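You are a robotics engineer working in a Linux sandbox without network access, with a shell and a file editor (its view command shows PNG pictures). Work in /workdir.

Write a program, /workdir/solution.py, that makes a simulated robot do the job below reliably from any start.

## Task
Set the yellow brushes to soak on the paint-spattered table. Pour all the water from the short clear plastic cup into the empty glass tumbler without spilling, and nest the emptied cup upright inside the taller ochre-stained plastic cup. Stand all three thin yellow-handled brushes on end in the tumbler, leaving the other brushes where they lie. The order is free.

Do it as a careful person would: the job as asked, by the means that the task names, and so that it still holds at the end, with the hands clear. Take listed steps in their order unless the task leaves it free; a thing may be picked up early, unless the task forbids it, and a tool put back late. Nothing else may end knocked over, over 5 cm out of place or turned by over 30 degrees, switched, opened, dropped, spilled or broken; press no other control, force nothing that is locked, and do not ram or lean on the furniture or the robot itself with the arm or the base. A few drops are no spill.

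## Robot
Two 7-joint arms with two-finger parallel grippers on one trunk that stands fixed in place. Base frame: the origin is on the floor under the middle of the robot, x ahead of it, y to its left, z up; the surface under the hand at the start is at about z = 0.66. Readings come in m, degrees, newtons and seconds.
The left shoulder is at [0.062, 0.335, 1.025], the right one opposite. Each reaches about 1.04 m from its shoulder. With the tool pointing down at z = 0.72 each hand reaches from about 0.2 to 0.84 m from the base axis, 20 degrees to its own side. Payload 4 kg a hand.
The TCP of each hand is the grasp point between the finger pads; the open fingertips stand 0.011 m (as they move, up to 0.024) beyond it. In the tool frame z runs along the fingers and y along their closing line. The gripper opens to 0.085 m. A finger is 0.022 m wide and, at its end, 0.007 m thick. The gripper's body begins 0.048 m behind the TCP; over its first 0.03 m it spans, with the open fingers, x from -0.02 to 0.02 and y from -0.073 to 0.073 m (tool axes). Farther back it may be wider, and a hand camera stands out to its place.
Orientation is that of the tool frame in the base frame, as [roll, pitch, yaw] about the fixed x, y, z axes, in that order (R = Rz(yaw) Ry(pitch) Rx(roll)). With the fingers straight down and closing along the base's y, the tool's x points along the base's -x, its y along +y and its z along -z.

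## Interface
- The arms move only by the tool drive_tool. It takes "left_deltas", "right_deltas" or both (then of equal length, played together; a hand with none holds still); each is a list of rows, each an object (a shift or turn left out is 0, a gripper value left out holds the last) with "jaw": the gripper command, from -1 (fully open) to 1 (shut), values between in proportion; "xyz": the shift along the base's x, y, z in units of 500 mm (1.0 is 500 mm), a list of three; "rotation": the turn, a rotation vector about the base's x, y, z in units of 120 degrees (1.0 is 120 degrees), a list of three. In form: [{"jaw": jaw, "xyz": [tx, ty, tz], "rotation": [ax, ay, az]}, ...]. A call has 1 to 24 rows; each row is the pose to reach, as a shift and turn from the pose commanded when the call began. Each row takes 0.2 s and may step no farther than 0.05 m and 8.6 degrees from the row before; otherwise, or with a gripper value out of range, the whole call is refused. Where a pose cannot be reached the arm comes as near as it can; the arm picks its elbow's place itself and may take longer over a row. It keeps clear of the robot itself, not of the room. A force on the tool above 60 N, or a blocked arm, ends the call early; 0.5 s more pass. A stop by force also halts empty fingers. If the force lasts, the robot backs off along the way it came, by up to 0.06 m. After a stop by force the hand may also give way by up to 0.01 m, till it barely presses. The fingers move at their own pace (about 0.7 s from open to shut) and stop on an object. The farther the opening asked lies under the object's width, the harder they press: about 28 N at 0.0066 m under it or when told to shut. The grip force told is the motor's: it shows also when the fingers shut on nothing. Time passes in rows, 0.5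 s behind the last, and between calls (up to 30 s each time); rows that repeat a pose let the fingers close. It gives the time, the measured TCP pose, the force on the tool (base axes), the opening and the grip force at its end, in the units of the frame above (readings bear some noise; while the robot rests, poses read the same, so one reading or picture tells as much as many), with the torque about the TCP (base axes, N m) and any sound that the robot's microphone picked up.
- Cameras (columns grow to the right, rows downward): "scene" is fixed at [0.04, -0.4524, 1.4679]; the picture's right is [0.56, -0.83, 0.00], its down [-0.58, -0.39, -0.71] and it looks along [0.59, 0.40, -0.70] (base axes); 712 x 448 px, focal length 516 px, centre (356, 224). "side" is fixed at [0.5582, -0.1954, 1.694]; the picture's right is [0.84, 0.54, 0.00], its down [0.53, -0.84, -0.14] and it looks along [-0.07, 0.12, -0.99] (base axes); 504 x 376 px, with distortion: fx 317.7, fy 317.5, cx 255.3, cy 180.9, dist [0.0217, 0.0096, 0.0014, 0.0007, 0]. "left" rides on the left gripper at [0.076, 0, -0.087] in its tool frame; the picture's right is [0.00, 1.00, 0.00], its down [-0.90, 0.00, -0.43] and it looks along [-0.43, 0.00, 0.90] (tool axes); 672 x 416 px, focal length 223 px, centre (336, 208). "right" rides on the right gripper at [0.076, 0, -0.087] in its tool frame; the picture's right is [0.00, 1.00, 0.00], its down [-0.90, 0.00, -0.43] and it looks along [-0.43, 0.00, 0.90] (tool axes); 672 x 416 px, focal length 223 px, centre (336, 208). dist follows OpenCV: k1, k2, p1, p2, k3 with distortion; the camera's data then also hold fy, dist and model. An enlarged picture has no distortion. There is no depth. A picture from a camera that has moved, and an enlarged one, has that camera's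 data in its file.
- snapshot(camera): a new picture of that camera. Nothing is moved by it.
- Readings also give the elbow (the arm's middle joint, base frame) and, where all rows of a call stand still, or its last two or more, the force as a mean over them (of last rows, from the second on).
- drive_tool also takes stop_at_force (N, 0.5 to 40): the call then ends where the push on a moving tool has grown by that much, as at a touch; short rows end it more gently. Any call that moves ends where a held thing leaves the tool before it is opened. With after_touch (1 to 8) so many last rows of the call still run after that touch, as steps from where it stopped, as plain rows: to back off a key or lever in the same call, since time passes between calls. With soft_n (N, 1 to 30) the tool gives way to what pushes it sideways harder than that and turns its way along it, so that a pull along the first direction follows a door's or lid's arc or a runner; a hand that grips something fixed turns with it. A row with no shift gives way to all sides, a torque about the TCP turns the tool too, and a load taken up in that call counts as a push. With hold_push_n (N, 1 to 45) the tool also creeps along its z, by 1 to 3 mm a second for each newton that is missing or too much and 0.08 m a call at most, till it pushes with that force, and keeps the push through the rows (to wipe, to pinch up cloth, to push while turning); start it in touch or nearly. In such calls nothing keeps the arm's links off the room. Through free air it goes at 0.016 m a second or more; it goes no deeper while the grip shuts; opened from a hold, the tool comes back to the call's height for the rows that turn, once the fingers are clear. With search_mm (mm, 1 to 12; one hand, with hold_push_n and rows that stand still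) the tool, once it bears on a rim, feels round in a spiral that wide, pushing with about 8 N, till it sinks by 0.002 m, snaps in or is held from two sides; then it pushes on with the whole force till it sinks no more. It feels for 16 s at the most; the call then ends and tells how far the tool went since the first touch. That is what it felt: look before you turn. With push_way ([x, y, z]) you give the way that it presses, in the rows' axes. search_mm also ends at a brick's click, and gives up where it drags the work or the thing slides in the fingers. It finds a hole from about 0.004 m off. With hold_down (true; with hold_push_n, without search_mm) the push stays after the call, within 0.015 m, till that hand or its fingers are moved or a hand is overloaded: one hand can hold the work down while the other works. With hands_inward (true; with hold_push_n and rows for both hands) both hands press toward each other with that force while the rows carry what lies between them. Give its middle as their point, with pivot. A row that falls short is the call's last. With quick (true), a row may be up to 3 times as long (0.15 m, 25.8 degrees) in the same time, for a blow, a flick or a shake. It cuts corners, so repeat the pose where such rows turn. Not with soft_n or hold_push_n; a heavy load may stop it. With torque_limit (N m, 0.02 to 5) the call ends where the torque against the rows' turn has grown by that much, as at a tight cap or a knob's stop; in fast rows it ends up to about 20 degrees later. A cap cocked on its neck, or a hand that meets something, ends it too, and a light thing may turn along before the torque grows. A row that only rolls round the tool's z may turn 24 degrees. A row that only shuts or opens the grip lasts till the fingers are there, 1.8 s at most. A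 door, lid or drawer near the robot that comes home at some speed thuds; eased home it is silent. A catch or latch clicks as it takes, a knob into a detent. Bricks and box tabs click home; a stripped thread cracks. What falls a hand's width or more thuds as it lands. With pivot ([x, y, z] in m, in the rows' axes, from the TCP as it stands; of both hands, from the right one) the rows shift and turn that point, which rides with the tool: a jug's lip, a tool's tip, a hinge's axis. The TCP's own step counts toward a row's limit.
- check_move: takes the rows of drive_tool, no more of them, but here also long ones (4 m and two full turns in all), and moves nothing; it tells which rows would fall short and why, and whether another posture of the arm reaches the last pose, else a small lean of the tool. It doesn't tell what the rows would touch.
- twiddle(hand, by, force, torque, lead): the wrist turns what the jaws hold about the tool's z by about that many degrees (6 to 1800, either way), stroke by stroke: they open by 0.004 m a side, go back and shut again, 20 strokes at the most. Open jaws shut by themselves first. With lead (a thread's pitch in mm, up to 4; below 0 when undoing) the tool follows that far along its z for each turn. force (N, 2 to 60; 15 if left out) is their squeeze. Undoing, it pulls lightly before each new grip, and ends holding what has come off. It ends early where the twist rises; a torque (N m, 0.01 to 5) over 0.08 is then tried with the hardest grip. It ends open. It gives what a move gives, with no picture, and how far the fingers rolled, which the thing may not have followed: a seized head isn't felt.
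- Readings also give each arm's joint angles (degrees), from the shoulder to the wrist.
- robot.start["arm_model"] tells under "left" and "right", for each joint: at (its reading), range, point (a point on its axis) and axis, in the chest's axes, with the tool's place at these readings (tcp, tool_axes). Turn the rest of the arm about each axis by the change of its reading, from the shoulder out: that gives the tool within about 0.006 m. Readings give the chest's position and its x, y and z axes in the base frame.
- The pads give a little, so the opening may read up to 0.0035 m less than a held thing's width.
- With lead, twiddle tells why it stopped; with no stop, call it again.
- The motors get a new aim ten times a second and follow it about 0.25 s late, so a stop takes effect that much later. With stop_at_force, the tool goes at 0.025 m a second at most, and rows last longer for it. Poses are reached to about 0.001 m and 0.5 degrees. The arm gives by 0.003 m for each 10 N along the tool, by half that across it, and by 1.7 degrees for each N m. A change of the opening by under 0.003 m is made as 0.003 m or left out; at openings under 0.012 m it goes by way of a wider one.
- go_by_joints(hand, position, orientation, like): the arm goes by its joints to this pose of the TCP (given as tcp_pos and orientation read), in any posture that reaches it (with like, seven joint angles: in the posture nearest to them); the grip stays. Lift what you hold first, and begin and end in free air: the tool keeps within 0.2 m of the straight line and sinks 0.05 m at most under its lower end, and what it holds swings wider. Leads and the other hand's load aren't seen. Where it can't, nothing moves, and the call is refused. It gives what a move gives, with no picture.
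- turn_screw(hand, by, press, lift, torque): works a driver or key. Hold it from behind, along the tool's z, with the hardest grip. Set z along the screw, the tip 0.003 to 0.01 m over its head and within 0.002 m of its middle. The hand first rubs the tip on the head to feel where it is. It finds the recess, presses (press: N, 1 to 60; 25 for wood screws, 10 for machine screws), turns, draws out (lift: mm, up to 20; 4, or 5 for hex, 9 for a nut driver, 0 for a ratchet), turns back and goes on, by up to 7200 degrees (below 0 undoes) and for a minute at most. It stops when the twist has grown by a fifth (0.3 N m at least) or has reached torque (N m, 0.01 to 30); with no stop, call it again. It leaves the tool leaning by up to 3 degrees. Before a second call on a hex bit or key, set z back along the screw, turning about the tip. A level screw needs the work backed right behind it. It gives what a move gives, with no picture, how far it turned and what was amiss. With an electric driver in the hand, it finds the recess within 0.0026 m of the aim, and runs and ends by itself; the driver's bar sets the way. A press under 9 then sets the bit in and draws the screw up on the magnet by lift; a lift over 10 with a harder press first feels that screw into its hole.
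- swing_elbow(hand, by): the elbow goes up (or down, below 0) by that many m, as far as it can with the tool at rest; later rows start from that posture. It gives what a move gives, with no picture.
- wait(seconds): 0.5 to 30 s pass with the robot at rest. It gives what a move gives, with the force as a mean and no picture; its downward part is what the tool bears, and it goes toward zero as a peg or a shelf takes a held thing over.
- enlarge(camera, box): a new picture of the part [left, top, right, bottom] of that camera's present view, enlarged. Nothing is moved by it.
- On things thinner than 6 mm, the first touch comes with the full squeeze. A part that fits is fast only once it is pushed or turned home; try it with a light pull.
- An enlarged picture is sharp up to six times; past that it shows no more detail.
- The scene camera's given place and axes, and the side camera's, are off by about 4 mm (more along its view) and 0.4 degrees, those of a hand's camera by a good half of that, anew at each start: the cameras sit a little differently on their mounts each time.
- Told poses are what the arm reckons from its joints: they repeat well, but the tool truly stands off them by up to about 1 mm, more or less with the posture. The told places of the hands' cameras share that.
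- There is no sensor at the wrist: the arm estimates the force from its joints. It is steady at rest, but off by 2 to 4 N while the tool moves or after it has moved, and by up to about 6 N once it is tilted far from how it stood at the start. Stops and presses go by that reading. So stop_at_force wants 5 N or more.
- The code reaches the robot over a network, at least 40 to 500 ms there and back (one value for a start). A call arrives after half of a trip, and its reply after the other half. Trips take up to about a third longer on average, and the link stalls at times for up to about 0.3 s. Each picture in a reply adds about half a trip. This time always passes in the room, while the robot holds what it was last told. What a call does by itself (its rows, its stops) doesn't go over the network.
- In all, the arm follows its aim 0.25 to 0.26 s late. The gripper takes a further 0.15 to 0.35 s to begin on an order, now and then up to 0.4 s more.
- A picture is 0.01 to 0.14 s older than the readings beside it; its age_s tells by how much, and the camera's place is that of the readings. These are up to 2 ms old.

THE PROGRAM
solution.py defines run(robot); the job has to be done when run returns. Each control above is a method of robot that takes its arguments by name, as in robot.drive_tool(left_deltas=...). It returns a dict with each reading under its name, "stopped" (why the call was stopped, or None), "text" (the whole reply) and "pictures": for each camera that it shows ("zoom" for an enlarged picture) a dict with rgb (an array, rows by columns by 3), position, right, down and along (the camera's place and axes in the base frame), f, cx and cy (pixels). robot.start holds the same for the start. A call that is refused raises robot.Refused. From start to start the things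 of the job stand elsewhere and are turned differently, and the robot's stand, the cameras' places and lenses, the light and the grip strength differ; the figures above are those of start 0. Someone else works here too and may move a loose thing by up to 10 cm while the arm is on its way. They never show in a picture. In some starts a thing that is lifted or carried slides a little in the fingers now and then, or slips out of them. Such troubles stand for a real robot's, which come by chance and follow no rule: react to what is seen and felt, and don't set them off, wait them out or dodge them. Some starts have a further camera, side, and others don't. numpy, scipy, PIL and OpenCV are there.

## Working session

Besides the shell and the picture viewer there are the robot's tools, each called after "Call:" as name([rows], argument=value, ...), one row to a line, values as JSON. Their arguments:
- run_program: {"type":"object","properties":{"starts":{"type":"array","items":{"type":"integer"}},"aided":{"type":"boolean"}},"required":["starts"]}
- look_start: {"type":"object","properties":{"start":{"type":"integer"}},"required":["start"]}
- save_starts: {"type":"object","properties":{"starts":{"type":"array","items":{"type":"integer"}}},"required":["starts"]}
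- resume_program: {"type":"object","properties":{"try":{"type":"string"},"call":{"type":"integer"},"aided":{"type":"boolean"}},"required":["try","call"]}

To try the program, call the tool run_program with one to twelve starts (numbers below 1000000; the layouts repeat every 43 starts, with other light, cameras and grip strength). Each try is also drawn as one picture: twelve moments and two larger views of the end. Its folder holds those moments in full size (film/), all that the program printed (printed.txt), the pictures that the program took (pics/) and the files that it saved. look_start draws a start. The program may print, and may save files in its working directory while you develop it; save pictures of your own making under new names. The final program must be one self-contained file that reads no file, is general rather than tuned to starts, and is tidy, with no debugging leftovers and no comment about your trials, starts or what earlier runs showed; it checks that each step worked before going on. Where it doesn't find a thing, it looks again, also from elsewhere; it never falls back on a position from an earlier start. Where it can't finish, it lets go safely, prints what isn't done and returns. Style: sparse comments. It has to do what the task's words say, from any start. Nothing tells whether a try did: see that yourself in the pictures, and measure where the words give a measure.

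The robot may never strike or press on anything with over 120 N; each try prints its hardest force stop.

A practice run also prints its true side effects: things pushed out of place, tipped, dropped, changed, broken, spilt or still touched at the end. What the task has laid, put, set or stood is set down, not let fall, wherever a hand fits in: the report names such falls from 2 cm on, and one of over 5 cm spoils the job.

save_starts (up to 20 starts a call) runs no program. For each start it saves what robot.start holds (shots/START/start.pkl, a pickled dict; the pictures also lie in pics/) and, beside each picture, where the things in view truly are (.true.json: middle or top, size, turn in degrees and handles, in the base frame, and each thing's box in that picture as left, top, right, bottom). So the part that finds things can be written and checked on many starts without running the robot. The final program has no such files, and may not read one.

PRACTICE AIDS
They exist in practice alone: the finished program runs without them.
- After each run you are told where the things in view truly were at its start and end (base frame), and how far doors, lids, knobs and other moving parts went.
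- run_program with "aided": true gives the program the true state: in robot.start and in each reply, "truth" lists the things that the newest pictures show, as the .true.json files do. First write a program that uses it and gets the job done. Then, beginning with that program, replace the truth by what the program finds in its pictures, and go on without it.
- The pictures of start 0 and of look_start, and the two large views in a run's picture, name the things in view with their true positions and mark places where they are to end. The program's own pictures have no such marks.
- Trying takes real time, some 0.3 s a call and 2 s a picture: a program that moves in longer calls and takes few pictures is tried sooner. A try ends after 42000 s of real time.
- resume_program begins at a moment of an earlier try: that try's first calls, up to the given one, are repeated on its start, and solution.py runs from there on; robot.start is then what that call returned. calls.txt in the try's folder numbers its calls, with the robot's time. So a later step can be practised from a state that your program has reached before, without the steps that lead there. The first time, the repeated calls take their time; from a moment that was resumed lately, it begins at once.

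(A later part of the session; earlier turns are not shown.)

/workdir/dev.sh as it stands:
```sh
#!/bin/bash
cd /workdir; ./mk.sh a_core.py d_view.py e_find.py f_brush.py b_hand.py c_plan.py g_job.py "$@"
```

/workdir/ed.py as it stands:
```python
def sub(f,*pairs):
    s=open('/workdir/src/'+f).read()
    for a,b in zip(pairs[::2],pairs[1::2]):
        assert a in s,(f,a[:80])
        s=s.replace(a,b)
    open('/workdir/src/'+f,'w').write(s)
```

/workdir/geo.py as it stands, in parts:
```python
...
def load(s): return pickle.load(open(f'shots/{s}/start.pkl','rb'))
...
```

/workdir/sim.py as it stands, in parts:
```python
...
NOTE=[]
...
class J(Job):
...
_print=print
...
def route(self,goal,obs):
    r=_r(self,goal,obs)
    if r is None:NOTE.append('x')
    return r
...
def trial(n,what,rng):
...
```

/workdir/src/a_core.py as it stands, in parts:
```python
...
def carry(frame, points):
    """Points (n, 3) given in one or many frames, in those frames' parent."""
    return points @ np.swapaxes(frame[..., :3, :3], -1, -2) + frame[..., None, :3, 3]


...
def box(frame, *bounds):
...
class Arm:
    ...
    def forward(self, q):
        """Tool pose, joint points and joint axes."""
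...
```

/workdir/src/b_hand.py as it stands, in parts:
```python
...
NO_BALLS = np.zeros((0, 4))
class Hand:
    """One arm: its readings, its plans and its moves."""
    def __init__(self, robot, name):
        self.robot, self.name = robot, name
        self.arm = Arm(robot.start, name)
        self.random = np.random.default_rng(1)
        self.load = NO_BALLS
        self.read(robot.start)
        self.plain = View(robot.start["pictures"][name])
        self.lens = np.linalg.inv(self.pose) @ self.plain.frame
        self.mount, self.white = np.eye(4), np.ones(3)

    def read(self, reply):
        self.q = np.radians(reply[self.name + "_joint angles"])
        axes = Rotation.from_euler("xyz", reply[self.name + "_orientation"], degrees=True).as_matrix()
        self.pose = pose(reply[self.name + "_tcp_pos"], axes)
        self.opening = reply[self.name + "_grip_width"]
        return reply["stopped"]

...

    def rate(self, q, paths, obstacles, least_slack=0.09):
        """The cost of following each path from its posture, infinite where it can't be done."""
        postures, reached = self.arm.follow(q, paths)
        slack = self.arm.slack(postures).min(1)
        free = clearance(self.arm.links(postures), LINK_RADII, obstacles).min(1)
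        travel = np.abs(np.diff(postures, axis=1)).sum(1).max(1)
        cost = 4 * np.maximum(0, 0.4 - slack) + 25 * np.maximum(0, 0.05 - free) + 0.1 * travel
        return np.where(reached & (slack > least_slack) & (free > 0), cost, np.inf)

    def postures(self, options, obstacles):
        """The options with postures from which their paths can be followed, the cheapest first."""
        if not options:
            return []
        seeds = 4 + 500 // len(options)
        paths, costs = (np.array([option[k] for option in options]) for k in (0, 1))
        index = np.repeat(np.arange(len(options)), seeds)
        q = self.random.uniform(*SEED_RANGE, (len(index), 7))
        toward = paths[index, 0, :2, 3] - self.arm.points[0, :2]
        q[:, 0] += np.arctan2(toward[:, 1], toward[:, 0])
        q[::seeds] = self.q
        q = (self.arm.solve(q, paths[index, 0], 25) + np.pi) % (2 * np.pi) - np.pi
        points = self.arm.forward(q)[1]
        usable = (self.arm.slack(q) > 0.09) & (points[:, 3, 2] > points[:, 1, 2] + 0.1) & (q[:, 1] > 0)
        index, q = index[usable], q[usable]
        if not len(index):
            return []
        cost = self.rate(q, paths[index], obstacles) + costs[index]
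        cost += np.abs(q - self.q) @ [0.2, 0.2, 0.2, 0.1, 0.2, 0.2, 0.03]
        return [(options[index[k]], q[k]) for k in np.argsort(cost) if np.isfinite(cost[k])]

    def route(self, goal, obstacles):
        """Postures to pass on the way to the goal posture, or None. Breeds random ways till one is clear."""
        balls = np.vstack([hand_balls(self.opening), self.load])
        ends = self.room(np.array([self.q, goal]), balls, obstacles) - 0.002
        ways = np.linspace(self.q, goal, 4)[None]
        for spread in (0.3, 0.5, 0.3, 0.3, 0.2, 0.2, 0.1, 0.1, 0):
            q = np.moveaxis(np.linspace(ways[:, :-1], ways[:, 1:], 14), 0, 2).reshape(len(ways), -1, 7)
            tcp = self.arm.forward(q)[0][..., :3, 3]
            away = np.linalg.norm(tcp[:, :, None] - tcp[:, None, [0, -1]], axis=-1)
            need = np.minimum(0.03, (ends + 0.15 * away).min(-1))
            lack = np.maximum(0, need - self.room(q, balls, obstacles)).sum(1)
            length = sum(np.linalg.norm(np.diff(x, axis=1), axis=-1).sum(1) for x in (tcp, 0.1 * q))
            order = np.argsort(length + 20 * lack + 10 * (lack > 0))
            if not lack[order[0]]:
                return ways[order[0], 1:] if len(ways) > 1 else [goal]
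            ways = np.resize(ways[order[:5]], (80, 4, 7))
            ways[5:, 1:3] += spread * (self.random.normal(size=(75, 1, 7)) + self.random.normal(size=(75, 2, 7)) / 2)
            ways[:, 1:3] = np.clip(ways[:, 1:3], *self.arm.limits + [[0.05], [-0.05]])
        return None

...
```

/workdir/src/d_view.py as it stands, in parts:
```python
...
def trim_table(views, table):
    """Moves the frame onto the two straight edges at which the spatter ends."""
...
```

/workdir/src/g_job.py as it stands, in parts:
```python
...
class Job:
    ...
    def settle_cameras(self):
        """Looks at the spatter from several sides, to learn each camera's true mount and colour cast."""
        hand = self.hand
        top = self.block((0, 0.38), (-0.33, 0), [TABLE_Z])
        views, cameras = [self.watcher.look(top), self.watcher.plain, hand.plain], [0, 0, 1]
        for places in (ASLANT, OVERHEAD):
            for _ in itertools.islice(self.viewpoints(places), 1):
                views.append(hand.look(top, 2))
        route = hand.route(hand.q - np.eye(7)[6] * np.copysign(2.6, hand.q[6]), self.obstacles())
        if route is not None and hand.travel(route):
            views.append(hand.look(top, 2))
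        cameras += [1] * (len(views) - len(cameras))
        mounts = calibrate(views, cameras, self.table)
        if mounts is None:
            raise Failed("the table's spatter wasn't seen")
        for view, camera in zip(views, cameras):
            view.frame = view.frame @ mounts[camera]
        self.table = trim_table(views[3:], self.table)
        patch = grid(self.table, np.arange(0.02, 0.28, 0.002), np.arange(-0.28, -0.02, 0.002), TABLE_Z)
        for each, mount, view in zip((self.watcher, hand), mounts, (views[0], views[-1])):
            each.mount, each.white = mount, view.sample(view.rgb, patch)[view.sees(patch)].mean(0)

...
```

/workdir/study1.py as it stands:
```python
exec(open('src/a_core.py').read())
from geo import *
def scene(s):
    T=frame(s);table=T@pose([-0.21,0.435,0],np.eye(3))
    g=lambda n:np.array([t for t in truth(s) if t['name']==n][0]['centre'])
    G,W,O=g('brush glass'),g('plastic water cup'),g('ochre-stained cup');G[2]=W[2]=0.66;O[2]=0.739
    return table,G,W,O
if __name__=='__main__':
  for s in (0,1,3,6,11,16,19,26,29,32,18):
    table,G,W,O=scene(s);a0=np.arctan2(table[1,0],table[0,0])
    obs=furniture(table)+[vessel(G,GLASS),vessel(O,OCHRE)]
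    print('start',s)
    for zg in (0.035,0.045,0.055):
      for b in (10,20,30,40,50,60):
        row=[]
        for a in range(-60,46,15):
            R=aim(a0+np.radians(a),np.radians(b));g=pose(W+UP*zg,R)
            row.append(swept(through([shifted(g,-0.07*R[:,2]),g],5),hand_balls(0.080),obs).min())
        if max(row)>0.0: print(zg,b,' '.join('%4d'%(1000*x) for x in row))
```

```bash
cd /workdir && cat src/z_dev.py && cat lg2.py && ls runs | tail -20 && cat sim.py
```

```text
import pickle,sys,traceback,time as _time
TXT=[];LOG=[];ST={'n':0,'truth':[],'job':None}
def say(*a): TXT.append(('%.0f '%max(ST['job'].hand.reply['t'],ST['job'].watcher.reply['t']) if ST['job'] else '')+' '.join(str(x) for x in a).replace('np.float64',''))
def _things(r):
    t=r.get('truth',[]); return t['things'] if isinstance(t,dict) else t
def _stack():
    f=sys._getframe(2);o=[]
    while f:
        if f.f_code.co_name in vars(Job) :o.append(f.f_code.co_name)
        f=f.f_back
    return [x for x in o if x not in('raters','persist')]
class _Robot:
    def __init__(s,r):s.r=r;s.start=r.start;s.Refused=r.Refused
    def __getattr__(s,n):
        def call(**k):
            try:r=getattr(s.r,n)(**k)
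            except s.Refused as e: say('REFUSED',n,str(e)[:150]);raise
            if r.get('pictures'):ST['truth']+=[t for t in _things(r) if t not in ST['truth']]
            if n=='check_move' and 'short' in r['text']:say('REFUSED check',_stack()[:1],r['text'][-170:])
            if n=='enlarge':ST['tiles'].append(r['pictures']['zoom'])
            if r.get('stopped') and 'stop_at_force' not in k:say('STOP',n,r['stopped'][:120])
            return r
        return call
_read=Hand.read
def read(self,reply):self.reply=reply;return _read(self,reply)
Hand.read=read
_look=Hand.look
def look(self,points,zoom=4):
    ST['truth']=[];ST['tiles']=[];v=_look(self,points,zoom);j=ST['job']
    drift=max(np.abs(np.array(t['position'])-ST['tiles'][0]['position']).max() for t in ST['tiles'])
    if drift>0.0004:say('DRIFT',drift)
    LOG.append(dict(tag=_stack(),t=j.hand.reply['t'],hand=self.name,png=cv2.imencode('.png',v.rgb.astype(np.uint8))[1],frame=v.frame.copy(),focal=v.focal,centre=v.centre,white=v.white,truth=ST['truth'],pose=j.hand.pose,opening=j.hand.opening,table=j.table,places=dict(j.places),held=j.held,standing=list(j.standing),tiles=len(ST['tiles'])))
    return v
Hand.look=look
def _near(p,names):
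    T=[t for e in LOG[-2:] for t in e['truth'] if t['name'] in names]
    return min([round(1000*float(np.linalg.norm(np.array(t['centre'][:2])-p[:2])),1) for t in T]+[999])
def _wrap(name,show):
    f=globals()[name]
    def g(*a):
        r=f(*a);say(name,'<'.join(_stack()[:2]),show(r,*a));return r
    globals()[name]=g
_wrap('best_place',lambda r,ra,pl:'n%d q%.2f err %s'%(len(pl),r[1],_near(r[0],('plastic water cup','brush glass','ochre-stained cup'))))
_wrap('fit_held_cup',lambda r,v,tool,h,s:'q%.2f w%.4f sunk %.1f err %s'%(r[1],ST['job'].hand.opening,1000*(fingertips(r[0])-fingertips(h)),_near(carry(tool@np.linalg.inv(r[0]),0.039*UP[None])[0],('plastic water cup',))))
_wrap('find_brushes',lambda r,v,t:[(round(l,3),_near(F[:3,3]+l/2*F[:3,0],('fine brush',))) for F,l in r])
_wrap('count_standing',lambda r,v,w,t:r)
_cb=Job.confirm_brush
def cb(self,frame,reach,end):
    r=_cb(self,frame,reach,end);LOG[-1]['args']=(frame,reach,end);say('confirm %.3f %.3f'%(end,reach),r is not None and (1000*(np.linalg.inv(frame)@r@[reach,0,0,1])[1]).round(1));return r
cb.__name__='confirm_brush';Job.confirm_brush=cb
_init=Job.__init__
def init(self,robot):_init(self,robot);ST['job']=self
Job.__init__=init
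_begin=Hand.begin
def begin(self,opts,*a):
    t=_time.process_time();k=_begin(self,opts,*a);say('begin',self.name,_stack()[:1],len(opts),'cost %.2f (min %.2f)'%(k[1],min(o[1] for o in opts)),np.degrees(self.q).round().astype(int).tolist(),'%.1fs'%(_time.process_time()-t));return k
Hand.begin=begin
_drive=Hand.drive
def drive(self,path,*a,**k):
    r=_drive(self,path,*a,**k);a,b=gap(self.pose,np.reshape(path,(-1,4,4))[-1])
    if not r and (np.linalg.norm(a)>0.003 or np.linalg.norm(b)>0.026):say('SHORT',_stack()[:1],(1000*a).round(1),np.degrees(b).round(1),np.degrees(self.q).round())
    return r
Hand.drive=drive
_print=print
def print(*a):say(*a);_print(*a)
_run=run
def run(robot):
    try:_run(_Robot(robot))
    except Exception as e: say(traceback.format_exc());_print('EXC',repr(e))
    pickle.dump(LOG,open('log.pkl','wb'));open('say.txt','w').write('\n'.join(TXT)+'\n')
import pickle,cv2,numpy as np,os,glob,sys,time
for f in 'a_core d_view e_find f_brush b_hand c_plan g_job'.split():exec(open(f'/workdir/src/{f}.py').read())
from study1 import scene
from mont import mont
np.set_printoptions(precision=3,suppress=True,linewidth=200)
def log(run): return pickle.load(open(f'/workdir/runs/{run}/log.pkl','rb'))
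def view(e):
    F=e['frame'];return View(dict(rgb=cv2.imdecode(e['png'],1),position=F[:3,3],right=F[:3,0],down=F[:3,1],along=F[:3,2],f=e['focal'],cx=e['centre'][0],cy=e['centre'][1]),white=e['white'])
def bgr(e,w=None):
    im=cv2.imdecode(e['png'],1)[...,::-1].copy()
    if w:k=min(w/im.shape[1],w*0.75/im.shape[0]);im=cv2.resize(im,None,fx=k,fy=k,interpolation=cv2.INTER_AREA)
    return im
def truth(e,name): return [t for t in e['truth'] if t['name']==name]
if __name__=='__main__':
    L=log(sys.argv[1])
    if len(sys.argv)==2:print(' '.join('%d:%s%s@%.0f'%(i,e['tag'][0],'L'*(e['hand']=='left'),e['t']) for i,e in enumerate(L)))
    else:mont([bgr(L[int(i)],int(sys.argv[3])) for i in sys.argv[4:]],'v/m.png',int(sys.argv[2]),1)
022_start14
022_start15
022_start16
022_start17
022_start18
023_start15
023_start19
023_start20
023_start22
023_start23
023_start24
024_start25
025_start1
025_start2
025_start26
025_start27
025_start29
025_start30
025_start31
025_start4
# the job's planning alone, on true scenes
from lg2 import *
import geo,mock
def bframe(t):
    d=heading(np.radians(t['yaw']));return pose(np.array(t['centre'])+d*t['size'][0]/2,turn(UP,np.radians(t['yaw'])+np.pi))
NOTE=[]
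class R(mock.Mock):
    def drive_tool(s,**k):
        r=super().drive_tool(**k)
        for h in('left','right'):
            if r[h+'_grip_width']==0:s.st[h+'_grip_width']=s.width
        return s.rep()
class J(Job):
    def find_table(s):s.table=s.T
    def settle_cameras(s):
        s.views=[sum(1 for _ in s.viewpoints(v)) for v in(ASLANT,OVERHEAD,TOPS)] if VIEWS else 0
    def raters(s,*a):return [lambda f:np.ones(len(f))]
    def has_moved(s,*a):return False
    def locate(s,name):
        for _ in s.viewpoints(SHELF if "ochre" in name else ASLANT):
            s.places[name]=s.true[name];return s.true[name]
        raise Failed('no view of '+name)
    def check_cup(s):s.hand.load=moved(np.linalg.inv(s.held),vessel_balls(CUP))
    def sees_nested(s):
        s.robot.width=0.005;return any(True for _ in s.viewpoints(SHELF))
    def survey(s):
        for _ in s.viewpoints(OVERHEAD):
            if not s.lying:s.soaking=any(True for _ in s.viewpoints(TOPS))
            return s.lying
    def confirm_brush(s,frame,*a):return frame
    def stand_brush(s,length):
        Job.stand_brush(s,length);s.lying=[b for b in s.lying if b[1]!=length]
_print=print
import builtins,lg2
lg2.print=lambda *a:NOTE.append(' '.join(map(str,a)))
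_b=Hand.begin
def begin(self,paths,obs):
    who=sys._getframe(1).f_code.co_name
    if who=='gaze':return _b(self,paths,obs)
    try:k=_b(self,paths,obs)
    except Failed:NOTE.append('FAIL %s n%d'%(who,len(paths)));raise
    NOTE.append('%s%d'%(who[0]+who[-1],len(paths)));return k
Hand.begin=begin
_r=Hand.route
def route(self,goal,obs):
    r=_r(self,goal,obs)
    if r is None:NOTE.append('x')
    return r
Hand.route=route
VIEWS=int(os.environ.get('VIEWS',0))
def trial(n,what,rng):
    m=R(n,globals());m.width=0.0085;j=J(m);j.T,G,W,O=scene(n);j.true={'cup':W,'tumbler':G,'ochre cup':O}
    j.lying=[(bframe(t),t['size'][0]) for t in geo.truth(n) if t['name']=='fine brush' and t['centre'][2]<0.68 and t['size'][0] in(0.26,0.193,0.168)]
    I=np.linalg.inv(j.T);info=''
    if what in j.true:
        while 1:
            p=j.true[what]+rng.uniform(0.03,0.1)*heading(rng.uniform(0,7));l=(I@np.r_[p,1])[:3]
            obs=furniture(j.T)[1:]+[vessel(j.true[k],SIZES[k]) for k in j.true if k!=what]+[rod(*brush_ends(*b),0.003) for b in j.lying]
            if l[1]<-0.04 and swept(pose(p,np.eye(3)),vessel_balls(SIZES[what]),obs)>0.005:break
        j.true[what]=p;info=str(l[:2])
    if what=='brush':
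        k=rng.integers(3);F,L=j.lying[k]
        while 1:
            H=shifted(F@level((L/2,0),rng.uniform(-0.5,0.5))@level((-L/2,0),0),rng.uniform(0.03,0.1)*heading(rng.uniform(0,7)));l=(I@H@[L/2,0,0,1])[:3]
            obs=furniture(j.T)[1:]+[vessel(j.true[c],SIZES[c]) for c in j.true]+[rod(*brush_ends(*b),0.003) for b in j.lying if b[1]!=L]
            if l[1]<-0.02 and l[0]>0.02 and swept(H,rod_balls([0,0,0],[L,0,0],0.003,30),obs)>0.005:break
        j.lying[k]=(H,L);info=str(L)+str(l[:2])
    NOTE.clear();t=time.process_time()
    for step in(j.prepare,j.do_cup,j.do_brushes):
        try:step()
        except Failed as f:NOTE.append('STOPPED '+str(f))
    _print(n,what,info,'OK' if j.poured and j.nested and j.soaking else 'BAD',len(j.standing),' '.join(NOTE)[:200],'%.0fs'%(time.process_time()-t),j.views or '',flush=True)
if __name__=='__main__':
    for n in eval(sys.argv[2]):trial(n,sys.argv[1],np.random.default_rng(n+int(os.environ.get('SEED',0))))
```

```bash
cd /workdir && cat > t36.py <<'EOF'
# where held things travel
import sys
sys.argv=[sys.argv[0]]+sys.argv[1:]
from sim import *
import sim
_t=Hand.travel
CUR={}
def travel(self,route):
    if len(self.load):
        j=CUR['j'];I=np.linalg.inv(j.T);q=np.vstack([np.linspace(a,b,12) for a,b in zip([self.q,*route[:-1]],route)])
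        P=self.arm.forward(q)[0];c=carry(I@P,self.load[:,:3].mean(0)[None])[:,0]
        allp=carry(I@P,self.load[:,:3])
        NOTE.append('\n  %s x%.2f..%.2f y%.2f..%.2f z..%.2f dq%s'%('brush' if len(self.load)==12 else 'cup',c[:,0].min(),c[:,0].max(),c[:,1].min(),c[:,1].max(),c[:,2].max(),np.degrees(np.abs(route[-1]-self.q)).round().astype(int)))
    return _t(self,route)
Hand.travel=travel
_i=J.__init__
def init(s,r):_i(s,r);CUR['j']=s
J.__init__=init
for n in eval(sys.argv[1]):
    trial(n,'none',np.random.default_rng(n));sim._print(''.join(x for x in NOTE if x.startswith('\n')),flush=True)
EOF
(OMP_NUM_THREADS=1 python3 t36.py 'range(0,12,2)' > v/a.txt &  OMP_NUM_THREADS=1 python3 t36.py 'range(1,12,2)' > v/b.txt; wait); grep -E '^  (brush|cup) x|OK|BAD' v/a.txt v/b.txt | cut -c9-110 | awk '!s[$0]++'
```

```text
0 none  OK 3 pp117 
  cup x0.21..0.32 y-0.29..-0.09 z..1.24 dq[28  5  3  6  2 73 92] nt16 ph81 
  brush x0.19..0.35 y-0.15..0.11 z..0.93 dq[ 19   6  15  22  31 101   4] sh176 ph52 
  brush x0.13..0.34 y-0.16..0.04 32s 
  cup x0.21..0.32 y-0.29..-0.09 z..1.24 dq[28  5  3  6  2 73 92]
  brush x0.19..0.35 y-0.15..0.11 z..0.93 dq[ 19   6  15  22  31 101   4]
  brush x0.13..0.34 y-0.16..0.04 z..0.92 dq[ 17   9   8  10 103  51  61]
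  brush x0.16..0.35 y-0.23..0.03 z..1.06 dq[ 13   2  41  13 199  33  38]
2 none  OK 3 pp102 
  cup x0.21..0.41 y-0.29..-0.02 z..1.09 dq[ 29   2   1  11  21  72 102] nt16 ph79 
  brush x0.22..0.43 y-0.15..0.13 z..1.00 dq[ 10   8  59  10  14 118 161] sh179 ph48 
  brush x0.15..0.45 y-0.2 29s 
  cup x0.21..0.41 y-0.29..-0.02 z..1.09 dq[ 29   2   1  11  21  72 102]
  brush x0.22..0.43 y-0.15..0.13 z..1.00 dq[ 10   8  59  10  14 118 161]
  brush x0.15..0.45 y-0.23..0.01 z..1.08 dq[  1  14  57   1 195   7 123]
  brush x-0.03..0.34 y-0.22..-0.11 z..0.93 dq[47  7 11  6 81 47 54]
4 none  OK 3 pp98 
  cup x0.15..0.30 y-0.29..-0.11 z..0.97 dq[ 1  1 30  7 13 77 63] nt16 ph89 
  brush x0.16..0.34 y-0.18..0.10 z..0.95 dq[ 29  11  25  10  57  33 104] sh179 ph53 
  brush x0.17..0.35 y-0.18..0.01  33s 
  cup x0.15..0.30 y-0.29..-0.11 z..0.97 dq[ 1  1 30  7 13 77 63]
  brush x0.16..0.34 y-0.18..0.10 z..0.95 dq[ 29  11  25  10  57  33 104]
  brush x0.17..0.35 y-0.18..0.01 z..1.02 dq[42  9 22  2 71 50 50]
  brush x0.14..0.33 y-0.19..-0.11 z..0.92 dq[ 66   3  45  14  27  35 124]
6 none  OK 3 pp284 
  cup x0.21..0.35 y-0.29..-0.13 z..1.17 dq[48 13 36 12  9 57 85] nt16 ph80 
  brush x0.13..0.34 y-0.22..-0.06 z..0.93 dq[ 35  17  37  10  50  23 101] sh179 ph44 
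  brush x0.12..0.35 y-0.16..0.0 33s 
  cup x0.21..0.35 y-0.29..-0.13 z..1.17 dq[48 13 36 12  9 57 85]
  brush x0.13..0.34 y-0.22..-0.06 z..0.93 dq[ 35  17  37  10  50  23 101]
  brush x0.12..0.35 y-0.16..0.04 z..0.90 dq[ 40   7  18  10  86  42 131]
  brush x0.11..0.33 y-0.28..-0.16 z..0.98 dq[79  9 54 14 27 28 92]
8 none  OK 3 pp193 
  cup x0.21..0.29 y-0.29..-0.18 z..1.00 dq[26  2  3  6  9 76 87] nt16 ph79 
  brush x0.07..0.33 y-0.18..-0.06 z..0.93 dq[ 24   8  16  18  66  40 101] sh177 ph47 
  brush x0.14..0.33 y-0.13..0.1 31s 
  cup x0.21..0.29 y-0.29..-0.18 z..1.00 dq[26  2  3  6  9 76 87]
  brush x0.07..0.33 y-0.18..-0.06 z..0.93 dq[ 24   8  16  18  66  40 101]
  brush x0.14..0.33 y-0.13..0.12 z..0.91 dq[  1   0  29  23   2 110  26]
  brush x0.09..0.36 y-0.21..0.32 z..1.01 dq[ 26   6  37  15 197  12 115]
10 none  OK 3 pp111 
  cup x0.16..0.30 y-0.29..-0.19 z..1.09 dq[ 2  3 18 10  3 64 36] nt16 ph92 
  brush x0.15..0.41 y-0.18..-0.05 z..1.00 dq[  4  11  54   8 191  25 169] sh179 ph56 
  brush x0.17..0.35 y-0.16..0.0 33s 
  cup x0.16..0.30 y-0.29..-0.19 z..1.09 dq[ 2  3 18 10  3 64 36]
  brush x0.15..0.41 y-0.18..-0.05 z..1.00 dq[  4  11  54   8 191  25 169]
  brush x0.17..0.35 y-0.16..0.02 z..0.90 dq[58  2 56  8 74 29 92]
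  brush x-0.03..0.34 y-0.35..-0.17 z..1.36 dq[ 39   7   8   9 198  10 107]
1 none  OK 3 pp111 
  cup x0.20..0.30 y-0.29..-0.07 z..1.04 dq[26 10 11 10 13 56 56] nt16 ph79 
  brush x0.21..0.36 y-0.24..-0.06 z..1.14 dq[ 32  22  40  24  52  17 105] sh171 ph51 
  brush x0.15..0.34 y-0.20..-0. 33s 
  cup x0.20..0.30 y-0.29..-0.07 z..1.04 dq[26 10 11 10 13 56 56]
  brush x0.21..0.36 y-0.24..-0.06 z..1.14 dq[ 32  22  40  24  52  17 105]
  brush x0.15..0.34 y-0.20..-0.08 z..0.92 dq[ 45   0  28  11  68  39 127]
  brush x0.15..0.33 y-0.23..0.08 z..0.99 dq[74  8 43 23 28 41 78]
3 none  OK 3 pp147 
  cup x0.21..0.27 y-0.29..-0.13 z..0.91 dq[11  8 11 18 27 73 43] nt16 ph80 
  brush x0.22..0.33 y-0.20..-0.02 z..1.01 dq[19  1  7  4 73 48 62] sh171 ph44 
  brush x-0.01..0.31 y-0.25..-0.12 z.. 30s 
  cup x0.21..0.27 y-0.29..-0.13 z..0.91 dq[11  8 11 18 27 73 43]
  brush x0.22..0.33 y-0.20..-0.02 z..1.01 dq[19  1  7  4 73 48 62]
  brush x-0.01..0.31 y-0.25..-0.12 z..0.90 dq[ 50   6  39  14  56  33 122]
  brush x-0.03..0.29 y-0.23..-0.12 z..0.94 dq[ 57  12  30  19  37  47 138]
5 none  OK 3 pp123 
  cup x0.04..0.41 y-0.29..-0.13 z..0.99 dq[ 39   4  11  19  56 120 111] nt16 ph87 
  brush x0.19..0.32 y-0.19..-0.07 z..0.97 dq[ 23   9  14  14  80  96 169] sh150 ph51 
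  brush x0.11..0.33 y-0. 34s 
  cup x0.04..0.41 y-0.29..-0.13 z..0.99 dq[ 39   4  11  19  56 120 111]
  brush x0.19..0.32 y-0.19..-0.07 z..0.97 dq[ 23   9  14  14  80  96 169]
  brush x0.11..0.33 y-0.16..-0.06 z..0.94 dq[62 21 20 21 50 62 27]
  brush x0.08..0.31 y-0.22..0.14 z..0.93 dq[ 92   7  46   5  26  40 125]
7 none  OK 3 pp634 
  cup x0.21..0.39 y-0.29..-0.16 z..1.00 dq[24  1  1  6 22 73 53] nt16 ph89 
  brush x0.15..0.35 y-0.28..-0.01 z..1.00 dq[21  4 17 15 25 98 13] sh193 ph56 
  brush x0.15..0.33 y-0.11..-0.03 z..0 38s 
  cup x0.21..0.39 y-0.29..-0.16 z..1.00 dq[24  1  1  6 22 73 53]
  brush x0.15..0.35 y-0.28..-0.01 z..1.00 dq[21  4 17 15 25 98 13]
  brush x0.15..0.33 y-0.11..-0.03 z..0.95 dq[33 14  7 14 65 59 56]
  brush x0.18..0.47 y-0.20..-0.03 z..1.34 dq[ 15   4  41   5 208  34  48]
9 none  OK 3 pp192 
  cup x0.13..0.32 y-0.34..-0.16 z..1.06 dq[40 13 27 13 10 61 82] nt16 ph85 
  brush x0.15..0.34 y-0.16..-0.03 z..1.06 dq[31 11 25  9 52 34 98] sh182 ph50 
  brush x0.15..0.34 y-0.24..-0.12 z..1 32s 
  cup x0.13..0.32 y-0.34..-0.16 z..1.06 dq[40 13 27 13 10 61 82]
  brush x0.15..0.34 y-0.16..-0.03 z..1.06 dq[31 11 25  9 52 34 98]
  brush x0.15..0.34 y-0.24..-0.12 z..1.03 dq[ 55   1  36   6  59  37 123]
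  brush x0.08..0.33 y-0.21..0.02 z..1.02 dq[ 52  10  20  13  51  47 171]
11 none  OK 3 pp269 
  cup x0.21..0.31 y-0.35..-0.20 z..1.21 dq[20  9  1  9 28 63 46] nt16 ph84 
  brush x0.07..0.34 y-0.32..-0.05 z..0.93 dq[ 49  21  50   1  35  21 106] sh175 ph48 
  brush x0.05..0.34 y-0.27..-0. 30s 
  cup x0.21..0.31 y-0.35..-0.20 z..1.21 dq[20  9  1  9 28 63 46]
  brush x0.07..0.34 y-0.32..-0.05 z..0.93 dq[ 49  21  50   1  35  21 106]
  brush x0.05..0.34 y-0.27..-0.12 z..0.91 dq[ 57   3  33   2  53  44 129]
  brush x0.13..0.32 y-0.22..-0.14 z..0.91 dq[ 64  20  46  29  26  44 151]
```

```bash
cd /workdir && rm -rf src_bak2 && cp -r src src_bak2 && cat ed.py && python3 - <<'EOF'
from ed import sub
sub('b_hand.py',
'''        self.load = NO_BALLS
        self.read(robot.start)''',
'''        self.load = NO_BALLS
        self.yard = None  # the space low over the table, where a load is best carried
        self.read(robot.start)''',
'''    def rate(self, q, paths, obstacles, least_slack=0.09):''',
'''    def straying(self, ways):
        """The mean distance of the load from the yard, on each way of postures."""
        if not len(self.load):
            return np.zeros(len(ways))
        middles = carry(self.arm.forward(ways)[0], self.load[None, :, :3].mean(1))[:, :, 0]
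        return np.maximum(0, self.yard(middles)).mean(1)

    def rate(self, q, paths, obstacles, least_slack=0.09):''',
'''        cost += np.abs(q - self.q) @ [0.2, 0.2, 0.2, 0.1, 0.2, 0.2, 0.03]
''',
'''        cost += np.abs(q - self.q) @ [0.2, 0.2, 0.2, 0.1, 0.2, 0.2, 0.03]
        cost += 20 * self.straying(np.linspace(self.q, q, 10, axis=1))
''',
'''            order = np.argsort(length + 20 * lack + 10 * (lack > 0))
            if not lack[order[0]]:
''',
'''            stray = self.straying(q)
            order = np.argsort(length + 30 * stray + 20 * lack + 10 * (lack > 0))
            if not lack[order[0]] and (stray[order[0]] < 0.002 or not spread):
''')
sub('g_job.py',
'''        self.table = trim_table(views[3:], self.table)
''',
'''        self.table = trim_table(views[3:], self.table)
        hand.yard = box(self.table, 0.05, 0.42, -0.3, -0.05, 0, 0.93)
''')
import re
s=open('sim.py').read()
s=s.replace("    def settle_cameras(s):\n","    def settle_cameras(s):\n        s.hand.yard=box(s.table,0.05,0.42,-0.3,-0.05,0,0.93)\n")
open('sim.py','w').write(s)
s=open('t36.py').read()
s=s.replace("NOTE.append('\\n  %s x","CUR['o'].append('  %s x").replace("z..%.2f dq%s'%(","z..%.2f st%.3f dq%s'%(").replace("c[:,2].max(),np.deg","c[:,2].max(),self.straying(q[None])[0],np.deg")
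s=s.replace("trial(n,'none',np.random.default_rng(n));sim._print(''.join(x for x in NOTE if x.startswith('\\n')),flush=True)","CUR['o']=[];trial(n,'none',np.random.default_rng(n));sim._print('\\n'.join(CUR['o']),flush=True)")
open('t36.py','w').write(s)
EOF
(OMP_NUM_THREADS=1 python3 t36.py 'range(0,12,2)' > v/a.txt &  OMP_NUM_THREADS=1 python3 t36.py 'range(1,12,2)' > v/b.txt; wait); cat v/a.txt v/b.txt | cut -c1-110
```

```text
def sub(f,*pairs):
    s=open('/workdir/src/'+f).read()
    for a,b in zip(pairs[::2],pairs[1::2]):
        assert a in s,(f,a[:80])
        s=s.replace(a,b)
    open('/workdir/src/'+f,'w').write(s)
0 none  OK 3 pp117 nt16 ph81 sh176 ph52 sh80 ph20 sh62 38s 
  cup x0.11..0.31 y-0.29..-0.03 z..0.91 st0.001 dq[28  5  3  6  2 73 92]
  brush x0.16..0.35 y-0.15..-0.07 z..0.93 st0.000 dq[33  2  4 22 29 90  6]
  brush x0.13..0.34 y-0.17..-0.08 z..0.90 st0.000 dq[ 17   1  44  11  15 112 141]
  brush x0.09..0.33 y-0.26..-0.16 z..0.91 st0.000 dq[ 24   3  31   5 213  22  37]
2 none  OK 3 pp102 nt16 ph79 sh179 ph48 sh71 ph20 sh56 38s 
  cup x0.07..0.31 y-0.29..-0.15 z..0.92 st0.000 dq[ 29   2   1  11  21  72 102]
  brush x0.13..0.35 y-0.14..-0.05 z..0.93 st0.000 dq[  1   9  51   1  24 117 159]
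  brush x0.07..0.35 y-0.15..-0.06 z..0.91 st0.000 dq[52 26 74 22 76  1 95]
  brush x0.18..0.34 y-0.22..-0.09 z..0.90 st0.000 dq[ 15   6  35  15 164   2  65]
4 none  OK 3 pp98 nt16 ph89 sh179 ph53 sh92 ph21 sh65 37s 
  cup x0.14..0.30 y-0.29..-0.11 z..0.91 st0.000 dq[ 1  1 30  7 13 77 63]
  brush x0.15..0.34 y-0.24..-0.06 z..0.94 st0.002 dq[ 38  18  41  10  49  21 103]
  brush x0.11..0.35 y-0.20..-0.03 z..0.90 st0.002 dq[36  6 22  8 85 46 43]
  brush x0.08..0.33 y-0.23..-0.17 z..0.89 st0.000 dq[ 52  12  21  15  53  45 146]
6 none  OK 3 pp284 nt16 ph80 sh179 ph44 sh92 ph19 sh58 38s 
  cup x0.06..0.30 y-0.29..-0.09 z..0.91 st0.000 dq[48 13 36 12  9 57 85]
  brush x0.13..0.34 y-0.19..-0.06 z..0.93 st0.000 dq[ 29  10  25  10  57  33 104]
  brush x0.16..0.35 y-0.16..-0.03 z..0.90 st0.002 dq[ 53   2  41  10  59  31 106]
  brush x0.04..0.33 y-0.31..-0.17 z..0.89 st0.001 dq[ 56  12  15  15  58  47 113]
8 none  OK 3 pp193 nt16 ph79 sh177 ph47 sh93 ph23 sh66 35s 
  cup x0.11..0.29 y-0.29..-0.10 z..0.91 st0.000 dq[26  2  3  6  9 76 87]
  brush x0.16..0.33 y-0.21..-0.06 z..0.94 st0.000 dq[ 42   8  32   1  42  36 100]
  brush x0.05..0.33 y-0.14..-0.05 z..0.90 st0.000 dq[ 44   9  15   8  91 107  22]
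  brush x0.13..0.31 y-0.21..-0.08 z..0.89 st0.000 dq[65  7 23  3 55 42 22]
10 none  OK 3 pp111 nt16 ph92 sh179 ph56 sh89 ph24 sh62 36s 
  cup x0.15..0.30 y-0.29..-0.11 z..0.92 st0.000 dq[ 2  3 18 10  3 64 36]
  brush x0.15..0.33 y-0.30..-0.05 z..0.93 st0.000 dq[ 47  22  48   0  31  19 106]
  brush x0.08..0.34 y-0.21..-0.10 z..0.92 st0.000 dq[48  6 21  3 70 48 30]
  brush x0.08..0.34 y-0.17..-0.07 z..0.89 st0.000 dq[67 11 26  4 60 50  7]
1 none  OK 3 pp111 nt16 ph79 sh171 ph51 sh95 ph23 sh55 38s 
  cup x0.18..0.30 y-0.29..-0.12 z..0.94 st0.001 dq[26 10 11 10 13 56 56]
  brush x0.18..0.34 y-0.19..-0.06 z..0.93 st0.000 dq[ 36  25  48  24  49  11 105]
  brush x0.05..0.34 y-0.17..-0.08 z..0.94 st0.001 dq[ 51   4  38  11  60  33 121]
  brush x0.08..0.32 y-0.23..-0.08 z..0.93 st0.000 dq[65 12 28 23 40 50 69]
3 none  OK 3 pp147 nt16 ph80 sh171 ph44 sh90 ph17 sh49 34s 
  cup x0.21..0.27 y-0.29..-0.13 z..0.91 st0.000 dq[11  8 11 18 27 73 43]
  brush x0.20..0.31 y-0.19..-0.02 z..0.93 st0.002 dq[19  1  7  4 73 48 62]
  brush x0.09..0.31 y-0.17..-0.04 z..0.90 st0.000 dq[ 49   0  30   5  52  42 120]
  brush x0.14..0.36 y-0.23..-0.13 z..0.92 st0.000 dq[ 69  11  51  18  22  36 128]
5 none  OK 3 pp123 nt16 ph87 sh150 ph51 sh31 ph19 sh23 40s 
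  cup x0.20..0.33 y-0.29..-0.15 z..0.94 st0.000 dq[ 39   4  11  19  56 120 111]
  brush x0.19..0.33 y-0.13..-0.07 z..0.93 st0.000 dq[ 42   7   2   9  87  87 150]
  brush x0.07..0.32 y-0.17..-0.11 z..0.93 st0.000 dq[77 18 48  6 67 46  4]
  brush x0.13..0.31 y-0.22..-0.10 z..0.93 st0.000 dq[63 10  4 14 71 94 18]
7 none  OK 3 pp634 nt16 ph89 sh193 ph56 sh86 ph24 sh67 47s 
  cup x0.13..0.31 y-0.29..-0.12 z..0.91 st0.000 dq[24  1  1  6 22 73 53]
  brush x0.10..0.34 y-0.12..-0.06 z..0.93 st0.001 dq[29  2  2 16 23 89 23]
  brush x0.15..0.34 y-0.22..-0.11 z..0.94 st0.001 dq[  8   9  14  11   9  98 147]
  brush x0.16..0.32 y-0.19..-0.13 z..0.89 st0.000 dq[ 30  14  20  25  74 112 199]
9 none  OK 3 pp192 nt16 ph85 sh182 ph50 sh96 ph23 sh62 38s 
  cup x0.10..0.30 y-0.29..-0.12 z..0.91 st0.000 dq[40 13 27 13 10 61 82]
  brush x0.11..0.34 y-0.26..-0.06 z..0.93 st0.000 dq[ 32  11  25   9  53  34 100]
  brush x0.12..0.34 y-0.24..-0.08 z..0.94 st0.001 dq[ 43   7  18   6  72  48 132]
  brush x0.09..0.33 y-0.21..-0.12 z..0.94 st0.001 dq[ 55  10  25  13  47  44 172]
11 none  OK 3 pp269 nt16 ph84 sh175 ph48 sh99 ph20 sh63 37s 
  cup x0.18..0.30 y-0.29..-0.14 z..0.91 st0.000 dq[20  9  1  9 28 63 46]
  brush x0.09..0.34 y-0.23..-0.05 z..0.93 st0.000 dq[ 49   2  39   1  57  36 133]
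  brush x0.11..0.34 y-0.22..-0.12 z..0.91 st0.000 dq[ 69   5  54   5  30  29 115]
  brush x0.16..0.34 y-0.25..-0.15 z..0.93 st0.000 dq[ 11   5  14  20  44 106  32]
```

```bash
cd /workdir && ./dev.sh z_dev.py && python3 -c "import ast;ast.parse(open('solution.py').read())" && cat sm.py
```

```text
import sys,re,glob,collections,numpy as np
for d in sorted(glob.glob('runs/%s_*'%sys.argv[1]),key=lambda d:int(d.split('start')[1])):
    T=open(d+'/say.txt').read().replace('np.float32','').split('\n');q=collections.defaultdict(list);ex=[];mv=[]
    for i,l in enumerate(T):
        m=re.search(r'best_place (\w+)<(\w+) n(\d+) q([-\d.]+) err ([\d.]+)',l)
        if m:
            k=m[1][:4]+'<'+m[2][:5]
            if m[1]=='has_moved':
                if int(m[3])>100:
                    m0=re.search(r'q([-\d.]+)',T[i-1]);mv.append(float(m[4])-float(m0[1]));continue
            q[k].append((float(m[4]),float(m[5])))
        m=re.search(r'fit_held_cup .* q([-\d.]+) w([\d.]+) sunk ([-\d.]+) err ([\d.]+)',l)
        if m:q['held'].append((float(m[1]),float(m[4])));q['sunk'].append((float(m[2])*1000,float(m[3])))
        if re.search('Trying|Stopped|Not done|REFUSED|STOP|SHORT|DRIFT|Error|False',l):ex.append(l[:110])
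    print(d[5:],' '.join('%s %.2f/%.0f'%(k,min(a for a,b in v),max([b for a,b in v if b<900]+[-1])) for k,v in q.items()),'mv %.2f'%max(mv+[0]),'cnt',re.findall(r'count_standing \S+ (\d+)',' '.join(T)))
    for l in ex:print('     ',l)
```

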